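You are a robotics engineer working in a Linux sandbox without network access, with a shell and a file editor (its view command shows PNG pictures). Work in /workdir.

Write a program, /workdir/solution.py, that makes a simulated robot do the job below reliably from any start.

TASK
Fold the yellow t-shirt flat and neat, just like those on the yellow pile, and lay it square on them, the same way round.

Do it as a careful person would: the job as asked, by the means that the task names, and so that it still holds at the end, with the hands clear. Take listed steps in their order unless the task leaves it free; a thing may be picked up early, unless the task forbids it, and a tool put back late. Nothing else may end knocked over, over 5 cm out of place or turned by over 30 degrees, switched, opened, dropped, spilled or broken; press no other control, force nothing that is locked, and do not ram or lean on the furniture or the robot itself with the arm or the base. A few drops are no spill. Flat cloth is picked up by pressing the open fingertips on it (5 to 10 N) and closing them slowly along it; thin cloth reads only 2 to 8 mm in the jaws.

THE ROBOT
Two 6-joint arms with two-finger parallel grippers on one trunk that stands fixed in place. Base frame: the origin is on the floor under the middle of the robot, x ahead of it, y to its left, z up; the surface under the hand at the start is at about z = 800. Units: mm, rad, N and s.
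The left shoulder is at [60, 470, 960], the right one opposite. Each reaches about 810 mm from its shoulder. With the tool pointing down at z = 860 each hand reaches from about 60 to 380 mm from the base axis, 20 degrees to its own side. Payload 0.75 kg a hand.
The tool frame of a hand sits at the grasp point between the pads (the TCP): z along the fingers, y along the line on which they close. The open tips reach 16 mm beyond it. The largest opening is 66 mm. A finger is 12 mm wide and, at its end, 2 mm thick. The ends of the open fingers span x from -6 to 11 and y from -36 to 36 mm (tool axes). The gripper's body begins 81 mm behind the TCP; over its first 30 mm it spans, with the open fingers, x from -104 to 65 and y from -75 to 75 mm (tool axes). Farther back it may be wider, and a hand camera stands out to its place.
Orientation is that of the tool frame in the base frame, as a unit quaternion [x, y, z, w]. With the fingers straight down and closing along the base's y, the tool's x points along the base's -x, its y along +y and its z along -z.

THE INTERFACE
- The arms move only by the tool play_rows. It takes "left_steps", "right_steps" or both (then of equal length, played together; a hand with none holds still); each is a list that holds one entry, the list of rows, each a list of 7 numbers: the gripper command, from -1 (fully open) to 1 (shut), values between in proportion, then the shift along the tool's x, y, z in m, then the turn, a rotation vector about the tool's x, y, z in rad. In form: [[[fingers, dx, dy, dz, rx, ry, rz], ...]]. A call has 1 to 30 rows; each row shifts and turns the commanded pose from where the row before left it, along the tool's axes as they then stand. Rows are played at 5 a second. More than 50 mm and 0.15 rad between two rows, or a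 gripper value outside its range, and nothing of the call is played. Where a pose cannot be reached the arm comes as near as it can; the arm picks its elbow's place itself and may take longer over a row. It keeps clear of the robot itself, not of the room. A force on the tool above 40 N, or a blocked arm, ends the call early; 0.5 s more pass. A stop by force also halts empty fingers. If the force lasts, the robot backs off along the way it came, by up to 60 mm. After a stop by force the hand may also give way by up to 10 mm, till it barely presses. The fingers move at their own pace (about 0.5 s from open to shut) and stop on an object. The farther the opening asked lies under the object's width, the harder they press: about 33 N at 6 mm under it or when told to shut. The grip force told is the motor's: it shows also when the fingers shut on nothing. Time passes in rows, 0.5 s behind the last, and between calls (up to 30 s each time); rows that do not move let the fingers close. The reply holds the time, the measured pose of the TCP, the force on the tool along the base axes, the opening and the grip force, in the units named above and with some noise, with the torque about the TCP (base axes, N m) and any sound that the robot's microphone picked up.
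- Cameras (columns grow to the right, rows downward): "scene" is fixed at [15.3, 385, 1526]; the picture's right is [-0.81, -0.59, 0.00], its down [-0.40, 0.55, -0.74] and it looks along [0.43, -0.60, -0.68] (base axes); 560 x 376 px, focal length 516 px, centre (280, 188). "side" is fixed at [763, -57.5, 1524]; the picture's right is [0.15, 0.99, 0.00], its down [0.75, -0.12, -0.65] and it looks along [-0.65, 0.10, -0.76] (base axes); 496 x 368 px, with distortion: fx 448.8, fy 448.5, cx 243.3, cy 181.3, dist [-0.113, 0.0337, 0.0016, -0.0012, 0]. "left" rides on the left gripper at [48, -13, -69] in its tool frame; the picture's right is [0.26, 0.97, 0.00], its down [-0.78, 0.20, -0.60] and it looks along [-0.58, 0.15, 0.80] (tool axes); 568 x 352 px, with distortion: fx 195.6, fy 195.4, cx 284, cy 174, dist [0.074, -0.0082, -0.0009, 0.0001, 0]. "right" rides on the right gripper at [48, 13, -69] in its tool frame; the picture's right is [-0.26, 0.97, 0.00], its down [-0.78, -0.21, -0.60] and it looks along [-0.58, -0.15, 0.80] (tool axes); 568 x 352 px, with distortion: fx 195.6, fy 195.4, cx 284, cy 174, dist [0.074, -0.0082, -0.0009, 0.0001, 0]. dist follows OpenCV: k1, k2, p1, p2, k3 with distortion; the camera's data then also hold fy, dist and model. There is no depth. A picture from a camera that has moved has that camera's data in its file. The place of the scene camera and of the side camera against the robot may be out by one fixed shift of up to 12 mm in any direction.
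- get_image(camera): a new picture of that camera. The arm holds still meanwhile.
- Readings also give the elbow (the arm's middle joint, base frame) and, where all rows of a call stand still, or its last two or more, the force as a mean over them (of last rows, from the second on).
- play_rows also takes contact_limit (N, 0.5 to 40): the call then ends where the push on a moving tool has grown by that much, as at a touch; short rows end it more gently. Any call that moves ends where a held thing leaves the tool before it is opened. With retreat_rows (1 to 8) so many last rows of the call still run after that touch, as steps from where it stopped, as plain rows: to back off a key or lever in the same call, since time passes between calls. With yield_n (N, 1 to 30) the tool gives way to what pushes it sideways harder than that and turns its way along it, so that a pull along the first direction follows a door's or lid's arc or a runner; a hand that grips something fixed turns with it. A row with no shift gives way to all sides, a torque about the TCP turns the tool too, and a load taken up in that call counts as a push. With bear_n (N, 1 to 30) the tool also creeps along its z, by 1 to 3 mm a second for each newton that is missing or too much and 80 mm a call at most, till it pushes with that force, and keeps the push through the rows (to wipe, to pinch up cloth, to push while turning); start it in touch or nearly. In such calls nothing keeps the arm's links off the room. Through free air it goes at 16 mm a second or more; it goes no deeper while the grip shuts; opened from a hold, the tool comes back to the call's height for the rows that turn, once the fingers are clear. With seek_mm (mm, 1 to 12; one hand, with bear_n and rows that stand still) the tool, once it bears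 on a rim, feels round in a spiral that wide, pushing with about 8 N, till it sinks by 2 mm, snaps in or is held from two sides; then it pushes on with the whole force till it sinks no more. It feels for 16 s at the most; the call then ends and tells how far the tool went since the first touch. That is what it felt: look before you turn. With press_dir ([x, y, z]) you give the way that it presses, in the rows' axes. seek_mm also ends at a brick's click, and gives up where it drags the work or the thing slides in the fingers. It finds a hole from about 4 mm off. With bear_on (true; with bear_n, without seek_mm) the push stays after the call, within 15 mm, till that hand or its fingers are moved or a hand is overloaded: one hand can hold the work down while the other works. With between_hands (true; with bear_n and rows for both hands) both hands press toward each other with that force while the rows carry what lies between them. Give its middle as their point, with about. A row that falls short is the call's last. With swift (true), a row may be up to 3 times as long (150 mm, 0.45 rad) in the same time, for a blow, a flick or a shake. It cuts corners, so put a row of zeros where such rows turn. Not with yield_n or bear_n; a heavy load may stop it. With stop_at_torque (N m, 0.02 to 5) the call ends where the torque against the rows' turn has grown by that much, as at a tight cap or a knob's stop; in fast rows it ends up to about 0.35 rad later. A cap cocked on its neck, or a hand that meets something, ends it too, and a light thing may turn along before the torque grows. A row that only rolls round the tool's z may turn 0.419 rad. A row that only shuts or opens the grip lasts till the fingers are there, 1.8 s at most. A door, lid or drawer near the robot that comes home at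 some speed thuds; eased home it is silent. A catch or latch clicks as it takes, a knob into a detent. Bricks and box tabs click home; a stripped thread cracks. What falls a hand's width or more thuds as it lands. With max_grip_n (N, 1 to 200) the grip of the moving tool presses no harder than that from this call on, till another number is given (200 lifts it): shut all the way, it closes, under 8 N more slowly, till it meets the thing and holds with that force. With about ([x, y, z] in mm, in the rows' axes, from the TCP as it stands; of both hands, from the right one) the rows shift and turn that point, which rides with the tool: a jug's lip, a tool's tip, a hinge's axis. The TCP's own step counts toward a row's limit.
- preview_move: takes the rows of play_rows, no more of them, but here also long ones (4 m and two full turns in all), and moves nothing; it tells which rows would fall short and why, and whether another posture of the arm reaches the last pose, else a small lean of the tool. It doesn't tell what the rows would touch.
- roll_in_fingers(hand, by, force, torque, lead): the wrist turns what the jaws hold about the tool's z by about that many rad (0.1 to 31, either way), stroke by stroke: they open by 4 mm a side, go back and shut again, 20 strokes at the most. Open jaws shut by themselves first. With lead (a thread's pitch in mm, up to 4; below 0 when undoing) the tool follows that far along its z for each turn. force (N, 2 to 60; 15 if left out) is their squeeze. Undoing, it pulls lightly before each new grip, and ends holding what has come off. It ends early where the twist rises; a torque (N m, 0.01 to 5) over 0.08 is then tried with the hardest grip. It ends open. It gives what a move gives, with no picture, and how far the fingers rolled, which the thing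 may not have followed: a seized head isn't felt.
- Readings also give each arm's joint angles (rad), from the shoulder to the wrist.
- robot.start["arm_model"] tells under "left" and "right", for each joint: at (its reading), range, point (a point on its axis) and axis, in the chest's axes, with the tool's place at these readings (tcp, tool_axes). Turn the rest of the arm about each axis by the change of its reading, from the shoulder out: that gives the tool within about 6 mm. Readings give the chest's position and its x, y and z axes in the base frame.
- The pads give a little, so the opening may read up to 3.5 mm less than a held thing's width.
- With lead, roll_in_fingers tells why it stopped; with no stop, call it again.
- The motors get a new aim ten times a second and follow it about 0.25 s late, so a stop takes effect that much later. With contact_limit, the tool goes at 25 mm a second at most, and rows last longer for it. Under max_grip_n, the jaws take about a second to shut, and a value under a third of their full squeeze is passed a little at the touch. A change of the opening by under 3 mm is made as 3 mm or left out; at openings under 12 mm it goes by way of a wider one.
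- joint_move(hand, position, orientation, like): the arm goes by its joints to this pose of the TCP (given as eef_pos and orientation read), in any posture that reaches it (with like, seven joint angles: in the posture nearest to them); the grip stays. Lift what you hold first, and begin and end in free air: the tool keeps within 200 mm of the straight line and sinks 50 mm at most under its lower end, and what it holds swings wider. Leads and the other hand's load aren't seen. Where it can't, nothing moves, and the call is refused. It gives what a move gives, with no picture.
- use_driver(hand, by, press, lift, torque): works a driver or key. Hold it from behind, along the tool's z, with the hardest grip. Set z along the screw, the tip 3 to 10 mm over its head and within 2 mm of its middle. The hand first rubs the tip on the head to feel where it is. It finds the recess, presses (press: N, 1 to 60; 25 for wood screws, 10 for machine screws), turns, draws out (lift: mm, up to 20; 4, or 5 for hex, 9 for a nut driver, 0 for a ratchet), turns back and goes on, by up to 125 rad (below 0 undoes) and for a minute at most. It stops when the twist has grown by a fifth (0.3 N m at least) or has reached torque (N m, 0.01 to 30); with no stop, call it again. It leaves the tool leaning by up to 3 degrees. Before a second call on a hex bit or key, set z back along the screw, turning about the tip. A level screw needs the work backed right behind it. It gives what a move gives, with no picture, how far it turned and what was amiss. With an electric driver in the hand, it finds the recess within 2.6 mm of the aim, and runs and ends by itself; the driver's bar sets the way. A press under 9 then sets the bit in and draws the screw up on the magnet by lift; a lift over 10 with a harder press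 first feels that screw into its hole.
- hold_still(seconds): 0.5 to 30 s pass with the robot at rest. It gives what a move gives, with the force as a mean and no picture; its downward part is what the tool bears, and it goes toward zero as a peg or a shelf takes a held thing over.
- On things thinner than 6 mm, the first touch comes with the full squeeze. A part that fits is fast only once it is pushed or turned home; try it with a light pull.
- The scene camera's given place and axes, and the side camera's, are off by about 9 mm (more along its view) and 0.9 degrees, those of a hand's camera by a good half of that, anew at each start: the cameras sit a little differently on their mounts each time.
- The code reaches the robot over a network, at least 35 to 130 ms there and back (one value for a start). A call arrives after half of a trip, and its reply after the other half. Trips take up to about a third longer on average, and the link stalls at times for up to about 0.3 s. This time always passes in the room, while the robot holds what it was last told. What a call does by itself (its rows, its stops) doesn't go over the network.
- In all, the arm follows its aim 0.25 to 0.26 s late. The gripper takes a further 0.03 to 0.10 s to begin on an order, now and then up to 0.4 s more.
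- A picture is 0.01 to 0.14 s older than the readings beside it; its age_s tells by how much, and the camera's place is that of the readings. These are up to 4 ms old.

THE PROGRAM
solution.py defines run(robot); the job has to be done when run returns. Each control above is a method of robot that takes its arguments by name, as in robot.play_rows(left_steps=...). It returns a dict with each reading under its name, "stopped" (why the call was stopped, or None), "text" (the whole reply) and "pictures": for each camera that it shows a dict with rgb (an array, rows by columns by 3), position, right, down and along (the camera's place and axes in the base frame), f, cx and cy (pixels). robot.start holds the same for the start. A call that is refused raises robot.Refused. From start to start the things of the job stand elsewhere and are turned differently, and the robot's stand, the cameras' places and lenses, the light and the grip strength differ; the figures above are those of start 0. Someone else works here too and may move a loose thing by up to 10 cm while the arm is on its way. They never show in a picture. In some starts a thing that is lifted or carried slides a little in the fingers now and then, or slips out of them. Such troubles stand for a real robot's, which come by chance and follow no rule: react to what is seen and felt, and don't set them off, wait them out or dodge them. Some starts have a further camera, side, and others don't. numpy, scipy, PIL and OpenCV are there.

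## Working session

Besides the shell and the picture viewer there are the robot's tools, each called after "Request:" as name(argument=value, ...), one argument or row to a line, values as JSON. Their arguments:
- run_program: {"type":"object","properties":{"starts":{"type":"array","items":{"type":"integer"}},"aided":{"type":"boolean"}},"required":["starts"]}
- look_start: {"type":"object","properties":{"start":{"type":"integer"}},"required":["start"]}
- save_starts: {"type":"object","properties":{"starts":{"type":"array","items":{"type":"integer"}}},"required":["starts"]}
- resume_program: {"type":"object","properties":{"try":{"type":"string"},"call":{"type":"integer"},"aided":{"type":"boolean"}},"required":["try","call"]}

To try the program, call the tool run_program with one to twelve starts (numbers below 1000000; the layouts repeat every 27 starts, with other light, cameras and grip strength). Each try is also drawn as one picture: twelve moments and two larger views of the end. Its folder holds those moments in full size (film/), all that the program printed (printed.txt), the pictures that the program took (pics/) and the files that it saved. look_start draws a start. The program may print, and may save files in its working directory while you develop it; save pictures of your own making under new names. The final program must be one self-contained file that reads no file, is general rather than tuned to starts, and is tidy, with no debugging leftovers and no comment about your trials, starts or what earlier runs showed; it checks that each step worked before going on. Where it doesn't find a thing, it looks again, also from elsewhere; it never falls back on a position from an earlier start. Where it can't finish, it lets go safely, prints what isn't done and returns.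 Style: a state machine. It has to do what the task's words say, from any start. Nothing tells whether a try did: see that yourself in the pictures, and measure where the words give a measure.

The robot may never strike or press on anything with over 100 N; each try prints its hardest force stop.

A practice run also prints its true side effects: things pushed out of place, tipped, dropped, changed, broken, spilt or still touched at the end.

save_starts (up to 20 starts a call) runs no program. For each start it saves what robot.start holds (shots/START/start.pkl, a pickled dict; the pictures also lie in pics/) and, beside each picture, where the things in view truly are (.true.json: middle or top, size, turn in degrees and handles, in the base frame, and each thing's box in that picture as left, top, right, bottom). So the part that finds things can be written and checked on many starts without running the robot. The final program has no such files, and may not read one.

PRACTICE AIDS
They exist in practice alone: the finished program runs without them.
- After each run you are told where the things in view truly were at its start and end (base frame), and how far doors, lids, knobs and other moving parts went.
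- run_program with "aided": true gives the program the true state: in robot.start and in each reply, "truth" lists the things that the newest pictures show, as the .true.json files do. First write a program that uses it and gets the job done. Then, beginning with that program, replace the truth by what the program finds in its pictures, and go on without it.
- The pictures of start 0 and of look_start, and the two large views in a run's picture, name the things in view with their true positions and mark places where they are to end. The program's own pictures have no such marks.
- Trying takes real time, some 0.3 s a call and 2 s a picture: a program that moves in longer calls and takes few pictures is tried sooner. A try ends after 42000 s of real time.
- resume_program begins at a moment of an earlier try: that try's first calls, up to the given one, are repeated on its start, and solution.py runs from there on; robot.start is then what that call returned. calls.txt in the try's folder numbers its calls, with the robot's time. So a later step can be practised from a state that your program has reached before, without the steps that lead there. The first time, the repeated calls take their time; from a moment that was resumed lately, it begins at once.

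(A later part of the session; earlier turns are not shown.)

```bash
cd /workdir; cat src/e_job.py | head -520
```

```text
# ---------------------------------------------------------------- the job

FOLDED_WIDTH, FOLDED_LENGTH = 215.0, 244.0
FLAP = (BODY_WIDTH - FOLDED_WIDTH) / 2
PILE_TOP = TABLE + 50
HEAP_AREA = 70000.0
ALL_LAYERS = 4.1
TIME_LIMIT, MOST_TROUBLES = 900.0, 16

# Where the hands hold a side, in its own axes.
CORNER_HOLD, CUFF_HOLD = np.array([20.0, -26.0]), CUFF_TOP - (7.0, 29.0)
# Trailing a shirt that hangs by one end: how far the hand is to its own side, how high, and how it leans.
TRAIL = ((0, 575, 80), (90, 520, 65), (230, 400, 40), (360, 275, 15))
# Laying a shirt that hangs by one side; first the hem's hand, then the cuff's.
# Lifting it and lowering it before the bench: how far the hands are beyond the bench's edge, and how high.
HOIST = (((130, 290), (150, 300)), ((40, 500), (40, 525)))
LOWER = (((-45, 480), (-45, 515)), ((-45, 150), (-45, 205)))
# Drawing it over the edge, then dropping that side or folding it in: how far the hands are beyond the fold, and how high.
DRAW = (((-280, 135), (-270, 200)), ((-50, 140), (25, 215)))
DROP = (((0, 75), (45, 140)), ((18, 32), (55, 90)))
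TUCK = (((-2, 70), (38, 128)), ((3, 42), (5, 112)), ((-11, 35), (-55, 85)), ((-27, 26), (-108, 30)))
# Laying the folded shirt: the hands' distance from its fold and their height, as shares of its length, and how far it is over.
LAY = ((0.02, 0.97, 0.55), (0.28, 0.8, 0.66), (0.58, 0.55, 0.8), (0.82, 0.33, 0.93), (0.97, 0.18, 1.0))


def farthest_left(x):
    """How far to the left the right hand can hold cloth up."""
    return SHOULDER['right'][1] + np.sqrt(765.0 ** 2 - (x - SHOULDER['right'][0]) ** 2)


def skew_of(along):
    """How far a shirt is turned from lying across the bench with its collar to the right."""
    return wrap(heading(along) + 90)


class Job:
    """The state machine: each state is a method that returns the next one's name, or raises Trouble."""

    def __init__(self, robot):
        self.arms = Arms(robot)
        self.edge = None
        self.shirt = self.box = self.side = self.cuff = None
        self.board = self.home = self.pile = None
        self.holder, self.holds_end, self.hang = 'right', True, 1.0
        self.face_up = self.tucked = self.fetched = self.stacked = False
        self.lays = self.crossings = self.troubles = 0
        self.failed, self.missed = None, []

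    def run(self):
        state = 'calibrate'
        while state != 'done':
            state = self.step(state)

    def step(self, state):
        if state != 'give_up' and not self.stacked and self.arms.reading['time_s'] > TIME_LIMIT:
            return 'give_up'
        try:
            return getattr(self, state)()
        except Trouble as trouble:
            print(f'{state}: {trouble}')
            self.arms.forget_queue()
            self.failed, self.troubles = state, self.troubles + 1
            return 'recover' if self.troubles < MOST_TROUBLES else 'give_up'

    # ------------------------------------------------------------ looking

    def survey(self, thorough=False, height=TABLE + 4):
        """Looks at the work area, from a second place too where the shirt's outline is hidden."""
        views = []
        for stand in (mirrored(self.edge - 10, 135, 1165, 0, 3), mirrored(self.edge + 110, 200, 1115, -90, 5)):
            views += self.arms.views(stand)
            patches = self.shirt_patches(views)
            if patches and patches[0].hidden < 0.01 and not thorough:
                break
        return self.find_shirt(views, height)

    def circle(self, hand, place, z, count=3):
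        """Views of a place from up to three sides."""
        side = SIDE[hand]
        stands = ((-110.0, 0.0, 0.0), (10.0, 75.0, -90.0), (10.0, -35.0, 80.0))[:count]
        return [self.arms.views({hand: placed(hand, min(place[0] + dx, 560.0), place[1] + side * dy, z, side * yaw)})[0]
                for dx, dy, yaw in stands]

    def shirt_patches(self, views, height=TABLE + 4):
        """The cloth on the bench, leaving out the pile and what it hides."""
        pile = Box(self.board.point(0.0, -60.0), self.board.along, BOARD_LENGTH + 80, BOARD_WIDTH + 90)
        return Sight(views, Grid(self.edge - 40, self.edge + 540, -520, 460, 2.0), height).patches(outside=pile)

    def find_shirt(self, views, height=TABLE + 4):
        patches = self.shirt_patches(views, height)
        if not patches:
            raise Trouble('the shirt is not in view')
        self.shirt = patches[0]
        return self.shirt

    def locate_board(self, near):
        """Finds the board from above a place; where it does not show there, from more sides and farther up."""
        self.arms.to({'left': placed('left', self.edge + 20, 440, 1100)}, FAST)
        for height, count in ((1150.0, 1), (1170.0, 3), (1260.0, 3)):
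            board, match = find_board(self.circle('right', near, height, count), self.grid_round(near))
            if match > 0.35:
                self.board = board
                return
        raise Trouble('the board with the pile is not in view')

    def grid_round(self, place):
        return Grid(self.edge - 140, 850, place[1] - 330, place[1] + 330, 2.0)

    def find_pile(self, top=PILE_TOP - 6):
        """The outline of what lies on the board."""
        self.arms.to({'left': placed('left', self.edge + 20, 440, 1100)}, FAST)
        near = self.board.centre
        patches = Sight(self.circle('right', near, 1150.0), self.grid_round(near), top).patches()
        if not patches:
            raise Trouble('the pile is not in view')
        return min(patches, key=lambda patch: np.linalg.norm(patch.centre - near))

    # ------------------------------------------------------------ spreading the shirt

    def calibrate(self):
        """Looks over the bench from many sides: this tells the arms' offsets, the bench's edge, the pile and the shirt."""
        stands = [(310, 135, 1165, 0, 10), (420, 200, 1090, -90, 0), (420, 200, 1190, -165, 30),
                  (460, 160, 1000, -30, 0), (400, 240, 1060, 50, 0), (380, 560, 1090, 0, 0)]
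        aside = 25 * (self.troubles % 3)
        views = [view for x, y, z, *turned in stands for view in self.arms.views(mirrored(x, y + aside, z + aside, *turned))]
        self.arms.calibration = Calibration()
        if self.arms.calibration.solve(views) < 300:
            raise Trouble('the pictures of the bench do not agree')
        self.board, match = find_board(views, Grid(250, 850, -900, -250, 2.0))
        if match < 0.35:
            raise Trouble('the pile is not in view')
        self.edge = find_edge(views[:8])
        self.find_shirt(views)
        return 'pick_up'

    def handle(self):
        """Which hand picks the crumpled shirt up, and where: by a cuff if one is known, else by the flap that sticks out most."""
        shirt = self.shirt
        flaps = [(end, way) for end, way, _ in shirt.flaps()] + [(shirt.tip(way), way) for way in (-LEFT, -AHEAD, LEFT)]
        if self.cuff is not None:
            flaps.sort(key=lambda flap: np.linalg.norm(flap[0] - self.cuff) > 70)
        for end, way in flaps:
            grasp = Grasp(end - way * 40, way, span=60.0)
            fresh = all(np.linalg.norm(end - missed) > 40 for missed in self.missed)
            for hand in ('right', 'left'):
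                if fresh and grasp.spot[0] > self.edge + 10 and pinch_options(hand, grasp):
                    self.missed.append(end)
                    self.holds_end |= self.cuff is not None and np.linalg.norm(end - self.cuff) <= 70
                    return hand, grasp
        self.missed = []
        raise Trouble('no part of the shirt is within reach')

    def pick_up(self):
        """Pinches the shirt with one hand; a heap gets a look from near by first."""
        arms = self.arms
        if self.shirt.area < HEAP_AREA:
            looker = 'right' if self.shirt.centre[1] < 60 else 'left'
            arms.to(self.aside(OTHER[looker]), FAST)
            self.find_shirt(self.circle(looker, self.shirt.centre, 1070.0))
        self.holder, grasp = self.handle()
        arms.to(self.aside(OTHER[self.holder]), FAST)
        pinch(arms, {self.holder: grasp}, hover=60.0)
        arms.shift([self.holder], rise=150.0, speed=FAST)
        self.turn_flap(grasp)
        self.missed, self.cuff, self.hang = [], None, 1.0
        return 'trail'

    def aside(self, hand):
        return {hand: placed(hand, self.edge + 60, SIDE[hand] * 330, 1100)}

    def turn_flap(self, grasp):
        """Raises the holding hand over the middle of the bench, turned so that the end it holds points ahead and outward."""
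        hand, x = self.holder, self.edge + 150
        yaw = comfortable(hand, (x, SIDE[hand] * 120), self.arms.goal[hand].yaw + SIDE[hand] * 40 - heading(grasp.way))
        self.arms.to({hand: placed(hand, x, SIDE[hand] * 60, 1180, yaw, 30, SHUT)}, FAST)

    def trail(self):
        """Lets the shirt hang from one hand and trails its lowest tip out on the bench."""
        arms, hand, x = self.arms, self.holder, self.edge + 150
        yaw = comfortable(hand, (x, SIDE[hand] * 120), arms.goal[hand].yaw)
        poses = [{hand: placed(hand, x, SIDE[hand] * (aside * self.hang - 30), TABLE + height * self.hang, yaw, lean * self.hang, SHUT)}
                 for aside, height, lean in TRAIL]
        arms.to(self.aside(OTHER[hand]), FAST).to(poses[0], FAST).wait(2).play()
        check_hold(arms, [hand])
        for pose in poses[1:]:
            arms.to(pose, STEADY + 80)
        self.lays = self.crossings = 0
        return 'take_tail'

    def take_tail(self):
        """Pinches the trailing tip, which is one of the shirt's ends, with the other hand."""
        arms, holder, hand = self.arms, self.holder, OTHER[self.holder]
        views = self.circle(hand, (self.edge + 150, SIDE[hand] * 40), 1060.0, 2)
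        check_hold(arms, [holder])
        tail = self.find_shirt(views)
        tip = tail.tip(LEFT * SIDE[hand])
        way = unit(tip - tail.around(tip, 70).mean(0))
        grasp = Grasp(tip - way * 32, way)
        if self.hang > 0.6 and (SIDE[hand] * tip[1] < -130 or not pinch_options(hand, grasp)):
            self.hang *= 0.72
            return 'trail'
        pinch(arms, {hand: grasp})
        check_hold(arms, HANDS)
        arms.shift([hand], rise=60.0)
        if self.holds_end:
            self.holds_end = False
            return 'spread'
        arms.to({holder: arms.goal[holder].at((self.edge + 150, SIDE[holder] * 240), 1060.0)}).wait()
        arms.shift([holder], grip=OPEN).wait(2).shift([holder], LEFT * SIDE[holder] * 80, 60.0)
        self.holder, self.holds_end, self.hang = hand, True, 1.0
        self.turn_flap(grasp)
        return 'trail'

    def spread(self):
        """Draws the shirt taut between the hands and lays it away from the robot, easing off so that it does not snap back."""
        arms = self.arms
        board = max(self.board.point(ahead, BOARD_WIDTH / 2)[1] for ahead in (0.0, BOARD_LENGTH / 2))
        middle = np.clip(board + 325, -25.0, 0.0)

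        def hold(ahead, height, half, slant=0.0):
            return {hand: placed(hand, self.edge + ahead + SIDE[hand] * slant, middle + SIDE[hand] * half, TABLE + height, 0, 10, SHUT)
                    for hand in HANDS}

        arms.to(hold(130, 310, 205), FAST)
        for half in np.arange(232.0, 290.0, 14.0):
            arms.to(hold(90, 390, half), FAST).wait(2).play()
            check_hold(arms, HANDS)
            pull = (arms.force('right')[1] - arms.force('left')[1]) / 2
            if pull > 6.5:
                break
        half -= 4 * np.clip(pull - 4.0, 0.0, 6.0)
        nearer = 0.3 * max(self.edge - 270, 0.0)
        for ahead, height, slack in ((-35, 365, 0), (90, 255, 0), (245, 160, 4), (355, 32, 16)):
            arms.to(hold(ahead - nearer, height, half - slack, 18.0), STEADY + 60)
        let_go(arms, {hand: LEFT * SIDE[hand] for hand in HANDS}).play()
        return 'assess'

    def within_grasp(self, grasps):
        return all(grasp.spot[0] > self.edge + 8 and pinch_options(hand, grasp) for hand, grasp in grasps.items())

    def assess(self):
        """Looks how the shirt lies and picks the step that brings it on."""
        self.survey(thorough=self.tucked)
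        tucked, self.tucked = self.tucked, False
        hem = find_sides(self.shirt, HEM_LINE, 180.0)[0]
        by_hem = [hem, hem.opposite()] if hem.misfit < 9 else []
        sides = [side for side in find_sides(self.shirt, SIDE_LINE, ARMPIT[0]) if side.misfit < 8] + by_hem
        handy = [side for side in sides if -100 < skew_of(side.along) < 120 and self.within_grasp(self.side_grasps(side))]
        lengthwise = [side for side in by_hem if 45 < skew_of(side.along) < 135 and side.out[1] < 0]
        if lengthwise and self.crossings < 2 and self.within_grasp(self.cross_grasps(lengthwise[0])):
            self.side = lengthwise[0]
            return 'cross'
        if not handy or self.lays > 5:
            self.cuff = min((side.place(CUFF_TOP) for side in sides), key=lambda cuff: cuff[0] + cuff[1], default=None)
            return 'pick_up'
        self.side = handy[0]
        self.face_up = self.shirt.print_near(self.side.place(PRINT), 55)[1] > 0.034
        LOG('   side', np.round([self.side.misfit, skew_of(self.side.along), 1000 * self.shirt.print_near(self.side.place(PRINT), 55)[1]], 1))
        return 'fold_near' if tucked and not self.face_up and self.lies_smooth() else 'lay_flat'

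    def cross_grasps(self, side):
        return {'left': self.side_grasps(side.opposite())['left'], 'right': self.side_grasps(side)['right']}

    def cross(self):
        """Takes a cuff and the hem's corner on the other side: hanging so, the shirt shakes its collar out."""
        self.crossings += 1
        pinch(self.arms, self.cross_grasps(self.side))
        self.arms.shift(HANDS, rise=70.0)
        return 'spread'

    def side_grasps(self, side):
        """How to take a side: the left hand by its hem corner, the right one by its cuff."""
        shirt, skew = self.shirt, skew_of(side.along)
        corner = shirt.tip(unit(side.out - side.along), side.origin, 70)
        cuff = shirt.tip(unit(side.out + 0.22 * side.along), side.place(CUFF_TOP - (30, 0)), 100)
        way = unit(cuff - shirt.around(cuff, 50).mean(0))
        depth = np.clip((self.edge + 12 - cuff[0]) / max(-way[0], 0.1), 30, 55)
        askew = (-20, 90) if left_of(side.out) @ side.along < 0 else (-90, 20)
        return {'left': Grasp(corner + side.place(CORNER_HOLD) - side.origin, side.out, skew - 90, askew=askew),
                'right': Grasp(cuff - way * depth, way, skew + (90 if skew < 45 else -90))}

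    def lay_flat(self):
        """Hangs the shirt by one side and draws it over the bench's edge, which turns it over and smooths it.

        If it comes to lie face down, that side is folded in.
        """
        arms = self.arms
        self.lays += 1
        pinch(arms, self.side_grasps(self.side))
        yaws = {hand: arms.goal[hand].yaw - skew_of(self.side.along) for hand in HANDS}
        fold = min(self.edge + 376, 712.0)

        def move(rows, start, speed, lean=20.0, middle=-5.0, taut=4.0):
            for row in rows:
                half = np.sqrt(np.sum((CUFF_HOLD - CORNER_HOLD) ** 2) - np.sum(np.subtract(*row) ** 2)) / 2 + taut
                places = {hand: (start + beyond, middle + SIDE[hand] * half, TABLE + height) for hand, (beyond, height) in zip(HANDS, row)}
                arms.to({hand: Pose(*place, comfortable(hand, place, yaws[hand]), lean, 0.0, SHUT) for hand, place in places.items()}, speed, 2)
            arms.wait().play()
            check_hold(arms, HANDS)

        arms.shift(HANDS, rise=70.0)
        move(HOIST, self.edge, FAST, middle=20.0, taut=0.0)
        move(LOWER, self.edge, STEADY + 60, middle=20.0)
        move(DRAW, fold, STEADY + 60)
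        if self.face_up:
            move(TUCK, fold, STEADY, 30.0, middle=-13.0, taut=1.0)
        else:
            move(DROP, fold, STEADY, 30.0)
        release_flap(arms, -AHEAD if self.face_up else AHEAD).play()
        self.tucked = self.face_up
        return 'assess'

    # ------------------------------------------------------------ folding

    def far_fold(self):
        """The far fold as a side: its end at the hem and its direction; its misfit tells how crooked it is."""
        side, along = self.side, np.arange(30.0, 410.0, 10.0)
        depth = self.shirt.profile(-side.out, side.origin, along * (left_of(-side.out) @ side.along))
        slope, level = np.polyfit(along, depth, 1)
        way = unit(side.along - slope * side.out)
        return Side(side.place((0.0, -level)), way, left_of(way), np.abs(depth - level - slope * along).max())

    def neck_inset(self, fold):
        """How far the neck is from the far fold, and how far the outline there is from a collar's."""
        neck, misfit = find_neck(self.shirt, fold.along, fold.place((380.0, -FOLDED_WIDTH / 2)))
        return -fold.local(neck)[1], misfit

    def lies_smooth(self):
        """Whether the outline is that of a flat shirt whose far side is folded in as far as it should be."""
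        fold = self.far_fold()
        inset, collar = self.neck_inset(fold)
        depths = -fold.local(self.side.place([(0.0, 0.0), ARMPIT]))[:, 1]
        hem = self.shirt.profile(-fold.along, fold.place((60.0, 0.0)), np.arange(15.0, depths[0] - 12, 5.0))
        slant = np.ptp(hem) if len(hem) else np.inf
        corner = np.linalg.norm(self.shirt.outline - self.side.origin, axis=1).min()
        LOG('   smooth', np.round([self.side.misfit, skew_of(fold.along), fold.misfit, inset, collar, *depths, slant, corner, self.shirt.box(fold.along).length], 1))
        return (abs(skew_of(fold.along)) < 25 and fold.misfit < 16 and collar < 5 and abs(inset - FOLDED_WIDTH / 2 - 3) < 22
                and np.abs(depths - BODY_WIDTH + FLAP).max() < 36 and slant < 22 and corner < 22)

    def fold_near(self):
        """Draws the shirt nearer and square to the bench, and folds the near side in, a little farther at the hem."""
        arms, fold = self.arms, self.far_fold()
        widths = {'left': FOLDED_WIDTH - 15, 'right': np.clip(2 * self.neck_inset(fold)[0], FOLDED_WIDTH + 6, FOLDED_WIDTH + 10)}
        spots = {hand: fold.local(spot) for hand, spot in pinch(arms, self.side_grasps(self.side)).items()}
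        far = 540 + 0.6 * max(self.edge - 270, 0.0)
        hem = farthest_left(far - 186) - 106
        drawn = {hand: Pose(far + spots[hand][1], hem + spots['left'][0] - spots[hand][0], TABLE + 25 + 20 * (hand == 'right'),
                            arms.goal[hand].yaw - skew_of(fold.along), grip=SHUT) for hand in HANDS}
        arms.shift(HANDS, rise=32.0)
        arms.to(drawn, STEADY - 60).wait().play()
        check_hold(arms, HANDS)
        flap = {hand: -spots[hand][1] - widths[hand] for hand in HANDS}
        line = {hand: arms.actual(hand).x + flap[hand] for hand in HANDS}
        for share, height, lean in ((-0.5, 0.6, 0), (0.1, 0.75, -10), (0.65, 0.48, -25), (1.0, 0.0, -30)):
            arms.to({hand: drawn[hand]._replace(x=line[hand] + share * flap[hand], z=TABLE + 27 + height * flap[hand], lean_x=lean,
                                                yaw=folded_over(drawn[hand], AHEAD) if share > 0 else drawn[hand].yaw)
                     for hand in HANDS}, STEADY, 2)
        arms.wait().play()
        check_hold(arms, HANDS)
        release_flap(arms, AHEAD).play()
        return 'check_strip'

    def is_square(self, length, slack, height):
        """Whether the shirt lies across the bench and fills a rectangle of this length and of the pile's width."""
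        box = self.box = self.survey(True, height).box(-LEFT)
        LOG('   square', box.centre, np.round([skew_of(box.along), box.length, box.width, 100 * self.shirt.area / box.length / box.width], 1))
        return (abs(box.length - length) < slack and abs(box.width - FOLDED_WIDTH - 5) < 24
                and self.shirt.area > 0.85 * box.length * box.width and abs(skew_of(box.along)) < 20)

    def check_strip(self):
        return 'fold_half' if self.is_square(BODY_LENGTH, 30, TABLE + 7) else 'assess'

    def corner(self, way, across, inset):
        """The point of an end of the strip or pack that lies so far inside one of its sides."""
        side = self.shirt.end(across, self.box.centre + way * (self.box.length / 2 - 40))
        return self.shirt.end(way, side - across * inset)

    def fold_half(self):
        """Lifts the hem by its corners, which draws the strip to the left, and lays it on the shoulders."""
        arms, way, far = self.arms, -self.box.along, left_of(self.box.along)
        spots = pinch(arms, {'left': Grasp(self.corner(way, far, 22.0) - way * 18, way, 0, 45.0, (0, 0), (6.0, 12.0), 6.0),
                             'right': Grasp(self.corner(way, -far, 22.0) - way * 19, way, 0, 45.0, (20, 40), meet=6.0)})
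        middle, line = (spots['left'] + spots['right']) / 2, spots['left'] - spots['right']
        xs = {hand: middle[0] + SIDE[hand] * (np.linalg.norm(line) + 3) / 2 for hand in HANDS}
        held = {hand: arms.goal[hand]._replace(yaw=arms.goal[hand].yaw - heading(line)) for hand in HANDS}
        top = farthest_left(xs['right'])

        def hold(y, height, share, lag=0.0, ahead=0.0):
            poses = {hand: pose.at((xs[hand] + ahead, y), TABLE + height, yaw=pose.yaw + share * (folded_over(pose, LEFT) - pose.yaw))
                     for hand, pose in held.items()}
            forward, upward = direction(180 * share)
            return {**poses, 'left': poses['left'].moved(-LEFT * lag * forward, -lag * upward)}

        arms.shift(HANDS, rise=40.0)
        arms.to(hold((middle[1] + top) / 2, 170, 0.3)).to(hold(top, 315, 0.5)).wait().play()
        check_hold(arms, HANDS)
        for back, height, share in ((4, 260, 0.5), (70, 190, 0.6), (130, 135, 0.8)):
            arms.to(hold(top - back, height, share, 16.0), STEADY - 40)
        arms.wait().play()
        check_hold(arms, HANDS)
        collar, side = self.shoulders(np.array([middle[0], top - 252]))
        ahead = side - 21 - xs['left']
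        ahead = np.clip(ahead, -10, 10) if abs(ahead) < 35 else 0.0
        LOG('   collar', collar, 'expected', top - 252, 'side', side, 'ahead', ahead)
        arms.to(hold(collar + 86, 88, 0.9, 12.0, ahead), SLOW + 40).to(hold(collar + 52, 52, 1.0, 4.0, ahead), SLOW).wait().play()
        check_hold(arms, HANDS)
        release_flap(arms, -LEFT).play()
        return 'check_pack'

    def shoulders(self, near):
        """The y of the collar's tips and the x of the far side behind them, seen past the hem that the hands hold."""
        grid = Grid(near[0] - 160, near[0] + 160, near[1] - 80, near[1] + 100, 2.0)
        patches = Sight([self.arms.view(hand) for hand in HANDS], grid, TABLE + 7).patches(1500.0)
        if not patches:
            raise Trouble('the shoulders are not in view')
        collar = patches[0].outline[:, 1].min()
        return collar, near[0] + np.median(patches[0].profile(AHEAD, (near[0], collar), np.arange(32.0, 60.0, 4.0)))

    def check_pack(self):
        if self.is_square(FOLDED_LENGTH + 10, 24, TABLE + 13):
            return 'fetch_pile'
        return 'clear_pile' if self.fetched else 'assess'

    # ------------------------------------------------------------ stacking

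    def slide_board(self, goal, slack, leftmost=-60.0):
        """Pushes the board, looking after each push, until it lies at a goal (x, y, heading)."""
        for _ in range(8):
            push = plan_push(self.board, np.array(goal), slack, self.edge, leftmost)
            LOG('   board', self.board.centre, round(heading(self.board.along)), 'goal', np.array(goal), 'push', push and np.array(push[3:]), push and push.board())
            if push is None:
                return
            push_board(self.arms, push, self.edge)
            self.locate_board(push.board()[:2])
        raise Trouble('the board with the pile does not go to its place')

    def slide_home(self):
        self.slide_board((*self.home.centre, heading(self.home.along)), (28.0, 28.0, 17.0))
        self.fetched = False

    def fetch_pile(self):
        """Slides the board with the pile to where both hands reach it."""
        self.locate_board(self.board.centre)
        if not self.fetched:
            self.home, self.fetched = self.board, True
        collar = self.shirt.outline[:, 1].min()
        y = collar - 40 - BOARD_WIDTH / 2
        x = np.clip(395 + 1.5 * (y + 205), self.edge + 50, max(self.edge + 50, 395))
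        self.slide_board((x, y, 0.0), (20.0, 13.0, 10.0), collar - 25)
        self.pile = self.find_pile().box(self.board.along)
        return 'stack'

    def take_corner(self, hand, spot, askew):
        """Pinches a corner of the pack's open end, turned so far toward its side; once lifted, it has to be as thick as all layers."""
        arms, way = self.arms, direction(heading(self.box.along) - SIDE[hand] * askew)
        spot = pinch(arms, {hand: Grasp(spot, way, 0, 64.0, (0, 20 * (hand == 'right')), (8.0, 21.0), -7.0)})[hand]
        arms.to({hand: arms.goal[hand].at(arms.goal[hand].place, TABLE + 32)}, SLOW).wait().play()
        if arms.opening(hand) < ALL_LAYERS:
            raise Trouble(f'the {hand} hand holds only the upper layers')
        return spot

    def stack(self):
        """Lifts the folded shirt by the corners of its open end and lays it on the pile, face up.

        A pinch pushes the lower layers in a little, so the left hand draws them taut before the right one takes hold.
        """
        arms, pack, pile, far = self.arms, self.box, self.pile, left_of(self.box.along)
        spots = {'left': self.corner(pack.along, -far, 40.0) - pack.along * 46, 'right': self.corner(pack.along, far, 38.0) - pack.along * 43}
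        askew = {'left': np.interp(spots['left'][0] - self.edge, (40.0, 63.0), (30.0, 60.0)), 'right': 0.0}
        spots['left'] = self.take_corner('left', spots['left'], askew['left']) - far * askew['left'] / 4.4
        arms.to({'left': arms.goal['left'].at(spots['left'], TABLE + 26).leaning(far * 40 + pack.along * 13)}).play()
        spots['right'] = self.take_corner('right', spots['right'], askew['right'])
        middle, half = (spots['left'] + spots['right']) / 2, (spots['right'] - spots['left']) @ far / 2 + 2
        hangs = {hand: pack.length / 2 + pack.local(spots[hand])[0] + 8 for hand in HANDS}
        hangs['left'] += (60 - askew['left']) / 3
        fold = pile.point(-FOLDED_LENGTH / 2 - 7, -pack.local(middle)[1] - 3)
        twist = wrap(heading(pile.along) - heading(-pack.along))

        def hold(place, z, turned, flipped, ahead=0.0, height=0.0):
            along, poses = direction(heading(-pack.along) + twist * turned), {}
            for hand in HANDS:
                inward = -SIDE[hand] * left_of(along)
                lean = inward * (12 + 0.6 * askew[hand]) + along * 60 * (0.5 - flipped)
                yaw = heading(along) - 90 + SIDE[hand] * askew[hand] * (2 * flipped - 1)
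                poses[hand] = Pose(*(place - inward * half + along * ahead * hangs[hand]), z + height * hangs[hand], yaw, *lean, SHUT)
            return poses

        arms.to(hold(middle - pack.along * 45, TABLE, 0.1, 0.3, height=0.8))
        arms.to(hold(middle - pack.along * 45, PILE_TOP + 50, 0.3, 0.5, height=1.0))
        arms.to(hold(fold, PILE_TOP + 35, 1.0, 0.5, height=1.0), STEADY - 60).wait(2).play()
        check_hold(arms, HANDS)
        for ahead, height, flipped in LAY:
            arms.to(hold(fold, PILE_TOP, 1.0, flipped, ahead, height), SLOW + 20)
        arms.wait().play()
        check_hold(arms, HANDS)
        away = {hand: -unit(arms.goal[hand].lean) for hand in HANDS}
        arms.to({hand: arms.goal[hand].moved(away[hand] * 8, grip=28.0) for hand in HANDS}).wait()
        arms.to({hand: arms.goal[hand].moved(away[hand] * 50, 16.0) for hand in HANDS}, SLOW)
        arms.to({hand: arms.goal[hand].moved(away[hand] * 15, 70.0) for hand in HANDS}).play()
        return 'inspect'

    def inspect(self):
        """Checks that the shirt shows its print and that nothing of it sticks out over the pile's edges."""
        stack = self.find_pile(PILE_TOP + 10)
        over = self.pile.beyond(stack.outline).max()
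        spot, ink = stack.print_near(self.pile.point(-30.0), 70)
        LOG('   inspect', round(over), self.pile.local(spot), round(ink, 3), self.pile, stack.box(self.pile.along))
        self.stacked = over < 28 and ink > 0.025
        return 'put_back' if self.stacked else 'clear_pile'

    def put_back(self):
        """Slides the board to where it stood."""
        self.locate_board(self.board.centre)
        self.slide_home()
        if not self.stacked:
            return 'assess'
        print('The shirt lies folded on the pile.')
        return 'done'
```

```bash
cd /workdir; sed -n 520,610p src/e_job.py; cat dev/r7.py dev/r8.py dev/d3.py; cat dev/hooks.py; cat tools/build.sh tools/dry.py
```

```text
        return 'done'

    # ------------------------------------------------------------ when something went wrong

    def beside_pile(self):
        """Whether the shirt lies on the bench, clear of the board."""
        patches = self.shirt_patches(self.arms.views(mirrored(self.edge - 10, 135, 1165, 0, 3)))
        return bool(patches) and patches[0].area > 25000 and self.board.beyond(patches[0].outline).min() > 5

    def clear_pile(self):
        """Takes the shirt off the pile and the board, so that it can be folded anew."""
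        stack = self.find_pile(PILE_TOP)
        if self.beside_pile():
            return 'put_back'
        beyond = self.board.beyond(stack.outline)
        end = stack.outline[np.argmax(beyond)]
        way = unit(end - stack.around(end, 70).mean(0))
        grasp = Grasp(end - way * 32, way)
        if beyond.max() < 80 or end[0] < self.edge or not pinch_options('right', grasp):
            grasp = Grasp(stack.centre, LEFT, span=OPEN, meet=OPEN / 2, floor=PILE_TOP + 8)
        self.arms.to({'left': placed('left', self.edge + 20, 440, 1100)}, FAST)
        pinch(self.arms, {'right': grasp})
        self.arms.shift(['right'], rise=120.0).play()
        self.set_down(self.free_hands())
        return 'put_back'

    def free_hands(self):
        """Opens the hands and takes them aside, but for one that holds the shirt up; returns that one."""
        arms = self.arms
        raised = [hand for hand in HANDS if arms.goal[hand].grip == SHUT and arms.opening(hand) >= HELD
                  and arms.actual(hand).z > TABLE + 70]
        carrier = raised[-1] if raised else None
        empty = [hand for hand in HANDS if hand != carrier]
        arms.to({hand: arms.goal[hand].moved(rise=6.0, grip=max(arms.goal[hand].grip, 45.0)) for hand in empty}).wait(2)
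        arms.to({hand: arms.goal[hand].moved(rise=max(1010 - arms.goal[hand].z, 0.0)) for hand in empty})
        arms.to({hand: placed(hand, 330, SIDE[hand] * 420, 1130) for hand in empty}, FAST)
        if carrier:
            arms.to({carrier: arms.goal[carrier].moved(rise=max(1250 - arms.goal[carrier].z, 0.0))}, FAST)
        arms.play()
        return carrier

    def set_down(self, carrier):
        """Lays the shirt that a hand holds up in the work area and lets it go."""
        if carrier:
            x, y = 0.7 * self.edge + 245, 90.0 if self.fetched else 0.0
            yaw = comfortable(carrier, (x, y), self.arms.goal[carrier].yaw)
            self.arms.to({carrier: placed(carrier, x, y, 1320, yaw, 70, SHUT)}).wait(2)
            self.arms.to({carrier: placed(carrier, x, y - 20, TABLE + 110, yaw, 30, SHUT)})
            let_go(self.arms, {carrier: -outward(carrier, (x, y))}).play()

    def recover(self):
        """Frees the hands and goes on from what is to be seen."""
        carrier = self.free_hands()
        self.tucked = False
        if carrier and not self.fetched and self.failed not in ('trail', 'take_tail'):
            self.holder, self.holds_end, self.hang = carrier, True, 1.0
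            return 'trail'
        self.set_down(carrier)
        if self.shirt is None:
            return 'calibrate'
        if not self.fetched:
            return 'assess'
        self.locate_board(self.board.centre)
        if self.stacked:
            return 'put_back'
        return 'check_pack' if self.beside_pile() else 'clear_pile'

    def give_up(self):
        """Lets go, puts the board back if it can, and tells what is left undone."""
        try:
            self.set_down(self.free_hands())
            if self.fetched:
                self.locate_board(self.board.centre)
                self.slide_home()
        except Trouble as trouble:
            print(f'give_up: {trouble}')
        if not self.stacked:
            print('Not done: the shirt does not lie folded on the pile.')
        if self.fetched:
            print('Not done: the board with the pile is not back in its place.')
        return 'done'


def run(robot):
    Job(robot).run()
def run(robot):
    job = Job(robot)
    state = restore(job) or 'calibrate'
    DEV['peek'] = True
    while state != 'done':
        if job.arms.reading['time_s'] > 250 and state in ('pick_up', 'lay_flat', 'cross') or job.troubles > 4 or job.arms.reading['time_s'] > 420:
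            print('dev stop'); break
        state = job.step(state)
    note(job, state)
def run(robot):
    job = Job(robot)
    state = restore(job) or 'calibrate'
    DEV['peek'] = True
    stop = ['done', 'put_back', 'clear_pile', 'recover', 'assess', PAR('stop', '')]
    while state not in stop:
        state = job.step(state)
    note(job, state)
half=np.array([(0,0),(288,0),(287,36),(374,86),(432,0),(461,-78),(469,-100),(485,-118),(474,-137),(468,-174)],float)
def shirt(o,ang,cut=None):
    full=np.vstack([half,(half*[1,-1]-[0,348])[::-1]])
    if cut: full[:,1]=np.maximum(full[:,1],-cut)
    a=g['direction'](ang); return patch(np.array(o)+full@np.array([a,-g['left_of'](a)]))
def step(J,name):
    g['DEV']['state']=name; t=J.arms.reading['time_s']; g['LOG']('==',name); n='?'
    try: n=getattr(J,name)()
    except g['Trouble'] as e: print('   TROUBLE',name,e); J.arms.forget_queue()
    return f"{name} {J.arms.reading['time_s']-t:.0f} >{n}"
for E,th in ((270,15),(320,-15),(370,0)):
    J=job(E); o=[]; print(E); J.shoulders=lambda near:(near[1],near[0]+100)
    J.board=g['Box'](np.array([500.,-570]),g['direction'](th),310.,270.)
    J.shirt=patch([(E+100,50),(E+300,50),(E+300,-150),(E+230,-150),(E+230,-250),(E+160,-250),(E+160,-150),(E+100,-150)]); o.append(step(J,'pick_up')); o.append(step(J,'trail'))
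    J.shirt=patch([(E+100,-100),(E+150,90),(E+200,-100)]); o.append(step(J,'take_tail')); o.append(step(J,'spread'))
    X=E+355-.3*(E-270)
    for hx in (X-340,X-250):
        J.shirt=patch([(hx+10,194),(hx-10,-154),(X-70,-174),(X-50,-260),(X+20,-290),(X+25,290),(X-50,260),(X-70,174)]); o.append(step(J,'assess'))
    o.append(step(J,'cross')); o.append(step(J,'spread'))
    F=min(E+376,712)
    J.shirt=shirt((F-282,188),-90,282); o.append(step(J,'assess')); J.face_up=True; o.append(step(J,'lay_flat'))
    o.append(step(J,'assess')); o.append(step(J,'fold_near'))
    f=max(E+235,540); y=g['farthest_left'](f-186)-76; J.shirt=patch([(f,y),(f,y-475),(f-222,y-475),(f-198,y)]); o.append(step(J,'check_strip')); o.append(step(J,'fold_half'))
    Y=-470+np.sqrt(765**2-(f-198+22-60)**2)-3
    J.shirt=patch([(f,Y),(f,Y-235),(f-50,Y-255),(f-170,Y-255),(f-222,Y-235),(f-212,Y)]); o.append(step(J,'check_pack'))
    def fb(top=0):
        J.arms.to({'left':g['placed']('left',E+20,440,1100)},480); J.circle('right',J.board.centre,1150.)
        b=J.board; return patch([b.point(u*122,v*107) for u,v in ((1,1),(1,-1),(-1,-1),(-1,1))])
    J.find_pile=fb; J.locate_board=lambda near:J.circle('right',near,1150.,1)
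    if '_pb' not in g: g['_pb']=g['push_board']
    def pb(arms,push,edge):
        g['_pb'](arms,push,edge); e=push.board(); J.board=g['Box'](e[:2],g['direction'](e[2]),310.,270.); print('   board',np.round(e))
    g['push_board']=pb
    for n in ('fetch_pile','stack','inspect'): o.append(step(J,n))
    J.beside_pile=lambda: False
    for n in ('clear_pile','put_back'): o.append(step(J,n))
    print(o,J.arms.reading['time_s'])


# ================================================================ DEV ONLY
import pickle, time, os, traceback
np.set_printoptions(precision=1, suppress=True, linewidth=220)
DEV = dict(state='', n=0, t0=time.time(), calls=0)
def LOG(*a):
    with open('log.txt', 'a') as f: print(*a, file=f)
_play, _view = Arms.play_rows, Arms.view
def play_rows(self, queue, pressing):
    t = self.reading['time_s']; DEV['calls'] += 1; err = None
    stop = None
    try: stop = _play(self, queue, pressing)
    except Trouble as e: err = e
    o = f"  #{DEV['calls']} rows={len(queue)} t={self.reading['time_s']} dt={self.reading['time_s']-t:.1f} wall={time.time()-DEV['t0']:.0f}"
    for h in HANDS:
        if queue[0][h] != queue[-1][h] or queue[-1][h].grip < 1:
            a = self.actual(h); g = queue[-1][h]
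            o += f"\n      {h[0]} {np.array(g[:6]).round().astype(int).tolist()} err={np.subtract(a[:3], g[:3])} F={self.force(h)} open={a.grip}"
    extra = [l for l in self.reading['text'].split('\n') if not l.startswith(('time_s', 'left', 'right', 'chest', 'stops so far'))]
    LOG(o, extra or '', err or '', stop or '')
    if err: raise err
    if DEV.get('peek') and any(queue[-1][h].grip < 1 and queue[0][h] != queue[-1][h] for h in HANDS) and max(queue[-1][h].z for h in HANDS if queue[-1][h].grip < 1) > 800:
        peek(self, 'side' if 'side' in self.robot.start['pictures'] or DEV.get('side') else 'scene')
        for c in DEV.get('also', {}).get(DEV['state'], []): peek(self, c)
    return stop
def view(self, hand):
    v = _view(self, hand); DEV['n'] += 1; DEV['calls'] += 1
    pickle.dump({'pic': v.picture, 'cam': hand, 'rep': {k: x for k, x in self.reading.items() if k != 'pictures'}}, open(f"v{DEV['n']:03d}_{DEV['state']}_{hand}.pkl", 'wb'))
    for t in self.reading.get('truth', []):
        if 'board' in t['name']: DEV['board'] = t
        if 'folded' in t['name']: DEV['top' if t['centre'][2] > 830 else 'low'] = t
    return v
Arms.play_rows, Arms.view = play_rows, view
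def peek(arms, cam):
    r = arms.robot.get_image(camera=cam); p = r['pictures'][cam]; DEV['calls'] += 1
    arms.reading.update({k: v for k, v in r.items() if k != 'truth'})
    for t in r.get('truth', []):
        if t['name'] == 'yellow t-shirt': LOG('      peek truth', np.array(t['own_corners'], int).tolist(), 'neck', t['neck'], 'top', t['top_z'])
    cv2.imwrite(f"k{DEV['calls']:03d}_{DEV['state']}_{cam}.png", p['rgb'][..., ::-1])
def save(job, state):
    d = {k: ('NT', type(v).__name__, tuple(v)) if hasattr(v, '_fields') else v for k, v in vars(job).items() if k != 'arms' and isinstance(v, (int, float, str, tuple, list, dict, np.ndarray))}
    if job.shirt is not None: d['shirt'] = ('PATCH', job.shirt.outline)
    d['has_side'] = 'side' in job.arms.robot.start['pictures'] or DEV.get('side', False)
    pickle.dump(dict(job=d, errors=job.arms.calibration.errors, aim=job.arms.aim, goal={h: tuple(p) for h, p in job.arms.goal.items()}, sense=job.arms.sense, state=state, calls=DEV['calls'], n=DEV['n'],
                     key=[job.arms.reading[k] for k in ('time_s', 'left_eef_pos', 'right_eef_pos')]), open(f"s{DEV['calls']:03d}_{state}.pk", 'wb'))
    pickle.dump(job.arms.calibration.errors, open('cal.pk', 'wb'))
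def restore(job):
    import glob
    r = job.arms.reading; best = None
    if r['time_s'] < 1: return None
    for f in sorted(glob.glob('/workdir/runs/*/s[0-9]*.pk')):
        D = pickle.load(open(f, 'rb')); k = D['key']
        e = abs(k[0]-r['time_s'])*.3+np.abs(np.subtract(k[1], r['left_eef_pos'])).sum()+np.abs(np.subtract(k[2], r['right_eef_pos'])).sum()
        if best is None or e < best[0]: best = e, f, D
    e, f, D = best; LOG('restored', f, e); print('restored', f, round(e, 1))
    for k, v in D['job'].items():
        if isinstance(v, tuple) and isinstance(v[0], str) and v[0] == 'NT': v = globals()[v[1]](*v[2])
        elif isinstance(v, tuple) and isinstance(v[0], str) and v[0] == 'PATCH':
            S = Sight([], Grid(150, 950, -850, 460, 2.0)); S.seen[:] = True; v = Patch(S, v[1])
        setattr(job, k, v)
    DEV['side'] = D['job'].get('has_side')
    job.arms.calibration.errors = D['errors']; job.arms.aim = D['aim']; job.arms.goal = {h: Pose(*p) for h, p in D['goal'].items()}
    job.arms.sense = D.get('sense', job.arms.sense)
    DEV['calls'], DEV['n'] = D['calls'], D['n']
    return D['state']
def note(job, state):
    DEV['state'] = state; save(job, state); LOG('==', state, 'call', DEV['calls'], 't', job.arms.reading['time_s'])
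    for t in job.arms.reading.get('truth', []):
        if t['name'] == 'yellow t-shirt': LOG('   truth', np.array(t['own_corners'], int).tolist(), 'neck', t['neck'], 'top', t['top_z'], 'corners', np.array(t['corners'], int).tolist())
    if 'board' in DEV: LOG('   board truth', DEV['board']['centre'], DEV['board']['yaw'] + 90, 'top', DEV.get('top', {}).get('centre'), DEV.get('top', {}).get('yaw'), 'seen', job.board and (job.board.centre, round(heading(job.board.along))))
def VARIANT(*options):
    try: return options[int(os.getcwd().split('start')[1].split('_')[0]) % len(options)]
    except Exception: return options[0]
def PAR(name, default):
    if 'par' not in DEV:
        import glob, json, shutil
        DEV['par'] = {}
        for f in sorted(glob.glob('/workdir/dev/queue/*.json')):
            if 'runs' not in os.getcwd(): break
            try: os.rename(f, 'par.json')
            except OSError: continue
            DEV['par'] = json.load(open('par.json')); print('PAR', DEV['par']); LOG('PAR', DEV['par']); break
    return DEV['par'].get(name, default)
def LOOK(arms):
    for h in HANDS: arms.view(h)
_step = Job.step
def step(self, state):
    note(self, state)
    new = _step(self, state)
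    if new in ('recover', 'give_up'): LOG('TROUBLE in', state)
    print(round(self.arms.reading['time_s']), state, end=' | ')
    return new
Job.step = step
#!/bin/bash
cd /workdir; cat src/[a-y]_*.py dev/hooks.py dev/$1.py > solution.py; python3 -m py_compile solution.py && echo built
"""dry-run against a kinematic stub that serves stored pictures warped to the asked pose (flat world)"""
import sys, pickle, json, os, numpy as np
src=open('/workdir/solution.py').read()
g={}; exec(src,g); Rot=g['Rotation']
class Stub:
    class Refused(Exception): pass
    def __init__(s):
        s.start=pickle.load(open('/workdir/shots/0/start.pkl','rb')); s.cur=dict(s.start); s.cur['text']=''; s.cur['stopped']=None
    def play_rows(s,**k):
        B={}
        for h in ('left','right'):
            q0=None
            p=np.array(s.cur[h+'_eef_pos'],float); R=Rot.from_quat(s.cur[h+'_orientation']).as_matrix(); rows=k[h+'_steps'][0]; n=len(rows); assert n<=30
            f=3 if k.get('swift') else 1
            for r in rows:
                assert np.linalg.norm(r[1:4])<=0.05*f and np.linalg.norm(r[4:])<=0.15*f and abs(r[0])<=1,r
                p=p+R@np.array(r[1:4])*1000; R=R@Rot.from_rotvec(r[4:]).as_matrix()
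                q=g['joint_angles'](h,p,R); m=g['joint_margin'](h,p,R)
                if m<0.02: print('   !! margin',h,p.round(),round(m,2),g['DEV']['state'])
                elif q0 is not None and np.abs(q-q0).max()>0.7: print('   !! jump',h,p.round(),(q-q0).round(1),g['DEV']['state'])
                q0=q
                sp=[((0,50,-96),33),((0,-50,-96),33),((-85,0,-110),32),((48,0,-69),25),((0,0,-150),40),((0,0,-200),45),((0,0,-30),30)]
                b=[(p+R@np.array(c),rr) for c,rr in sp]; pts=g['joint_lines'](h,p,R)[1]; b+=[(pts[3]+(pts[2]-pts[3])*t,32) for t in (.2,.4,.6,.8)]
                B.setdefault(h,[]).append(b)
                low=min((p+R@np.array(c))[2] for c in ((-104,30,-81),(-104,-30,-81),(65,25,-60),(65,-25,-60),(30,75,-81),(-30,75,-81),(30,-75,-81),(-30,-75,-81)))
                if low<787: print('   !! low body',h,p.round(),round(low),g['DEV']['state'])
            s.cur[h+'_eef_pos']=p; s.cur[h+'_orientation']=Rot.from_matrix(R).as_quat(); s.cur[h+'_opening']=max(4.5,33*(1-rows[-1][0]))
            s.cur[h+'_wrist_force']=[0,-7*g['SIDE'][h],7]
        gap=[min(np.linalg.norm(a-b)-ra-rb for a,ra in L for b,rb in Rr) for L,Rr in zip(B['left'],B['right'])]
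        if min(gap)<32: print('   !! close',round(min(gap)),'row',int(np.argmin(gap)),'of',len(gap),g['DEV']['state'])
        s.cur['time_s']=round(s.cur['time_s']+n*.2+.6,1); return dict(s.cur)
    def get_image(s,camera): return dict(s.cur)
os.makedirs('/tmp/dry',exist_ok=True); os.chdir('/tmp/dry'); os.system('rm -f /tmp/dry/*')
def patch(poly):
    G=g['Grid'](200,950,-800,460,2.); S=g['Sight']([],G); S.seen[:]=True; S.yellow=G.fill(np.array(poly,float)); return S.patches()[0]
_S=g['Sight']; g['Sight']=lambda v,G,h=0: _S([],G)
def job(E):
    J=g['Job'](Stub()); J.edge=E; J.twist=45; J.lays=0; J.peak=150.; J.survey=lambda thorough=False,height=0: ([J.arms.to(s,480).wait().play() for s in [g['mirrored'](E-10,135,1165,0,3)]+[g['mirrored'](E+110,200,1115,-90,5)]*thorough],J.shirt)[1]
    J.shirt_patches=lambda v,h=0:[J.shirt]; J.arms.view=lambda h: None; J.arms.actual=lambda h: J.arms.reached[h]
    return J
exec(open(sys.argv[1] if os.path.isabs(sys.argv[1]) else '/workdir/'+sys.argv[1]).read())
```

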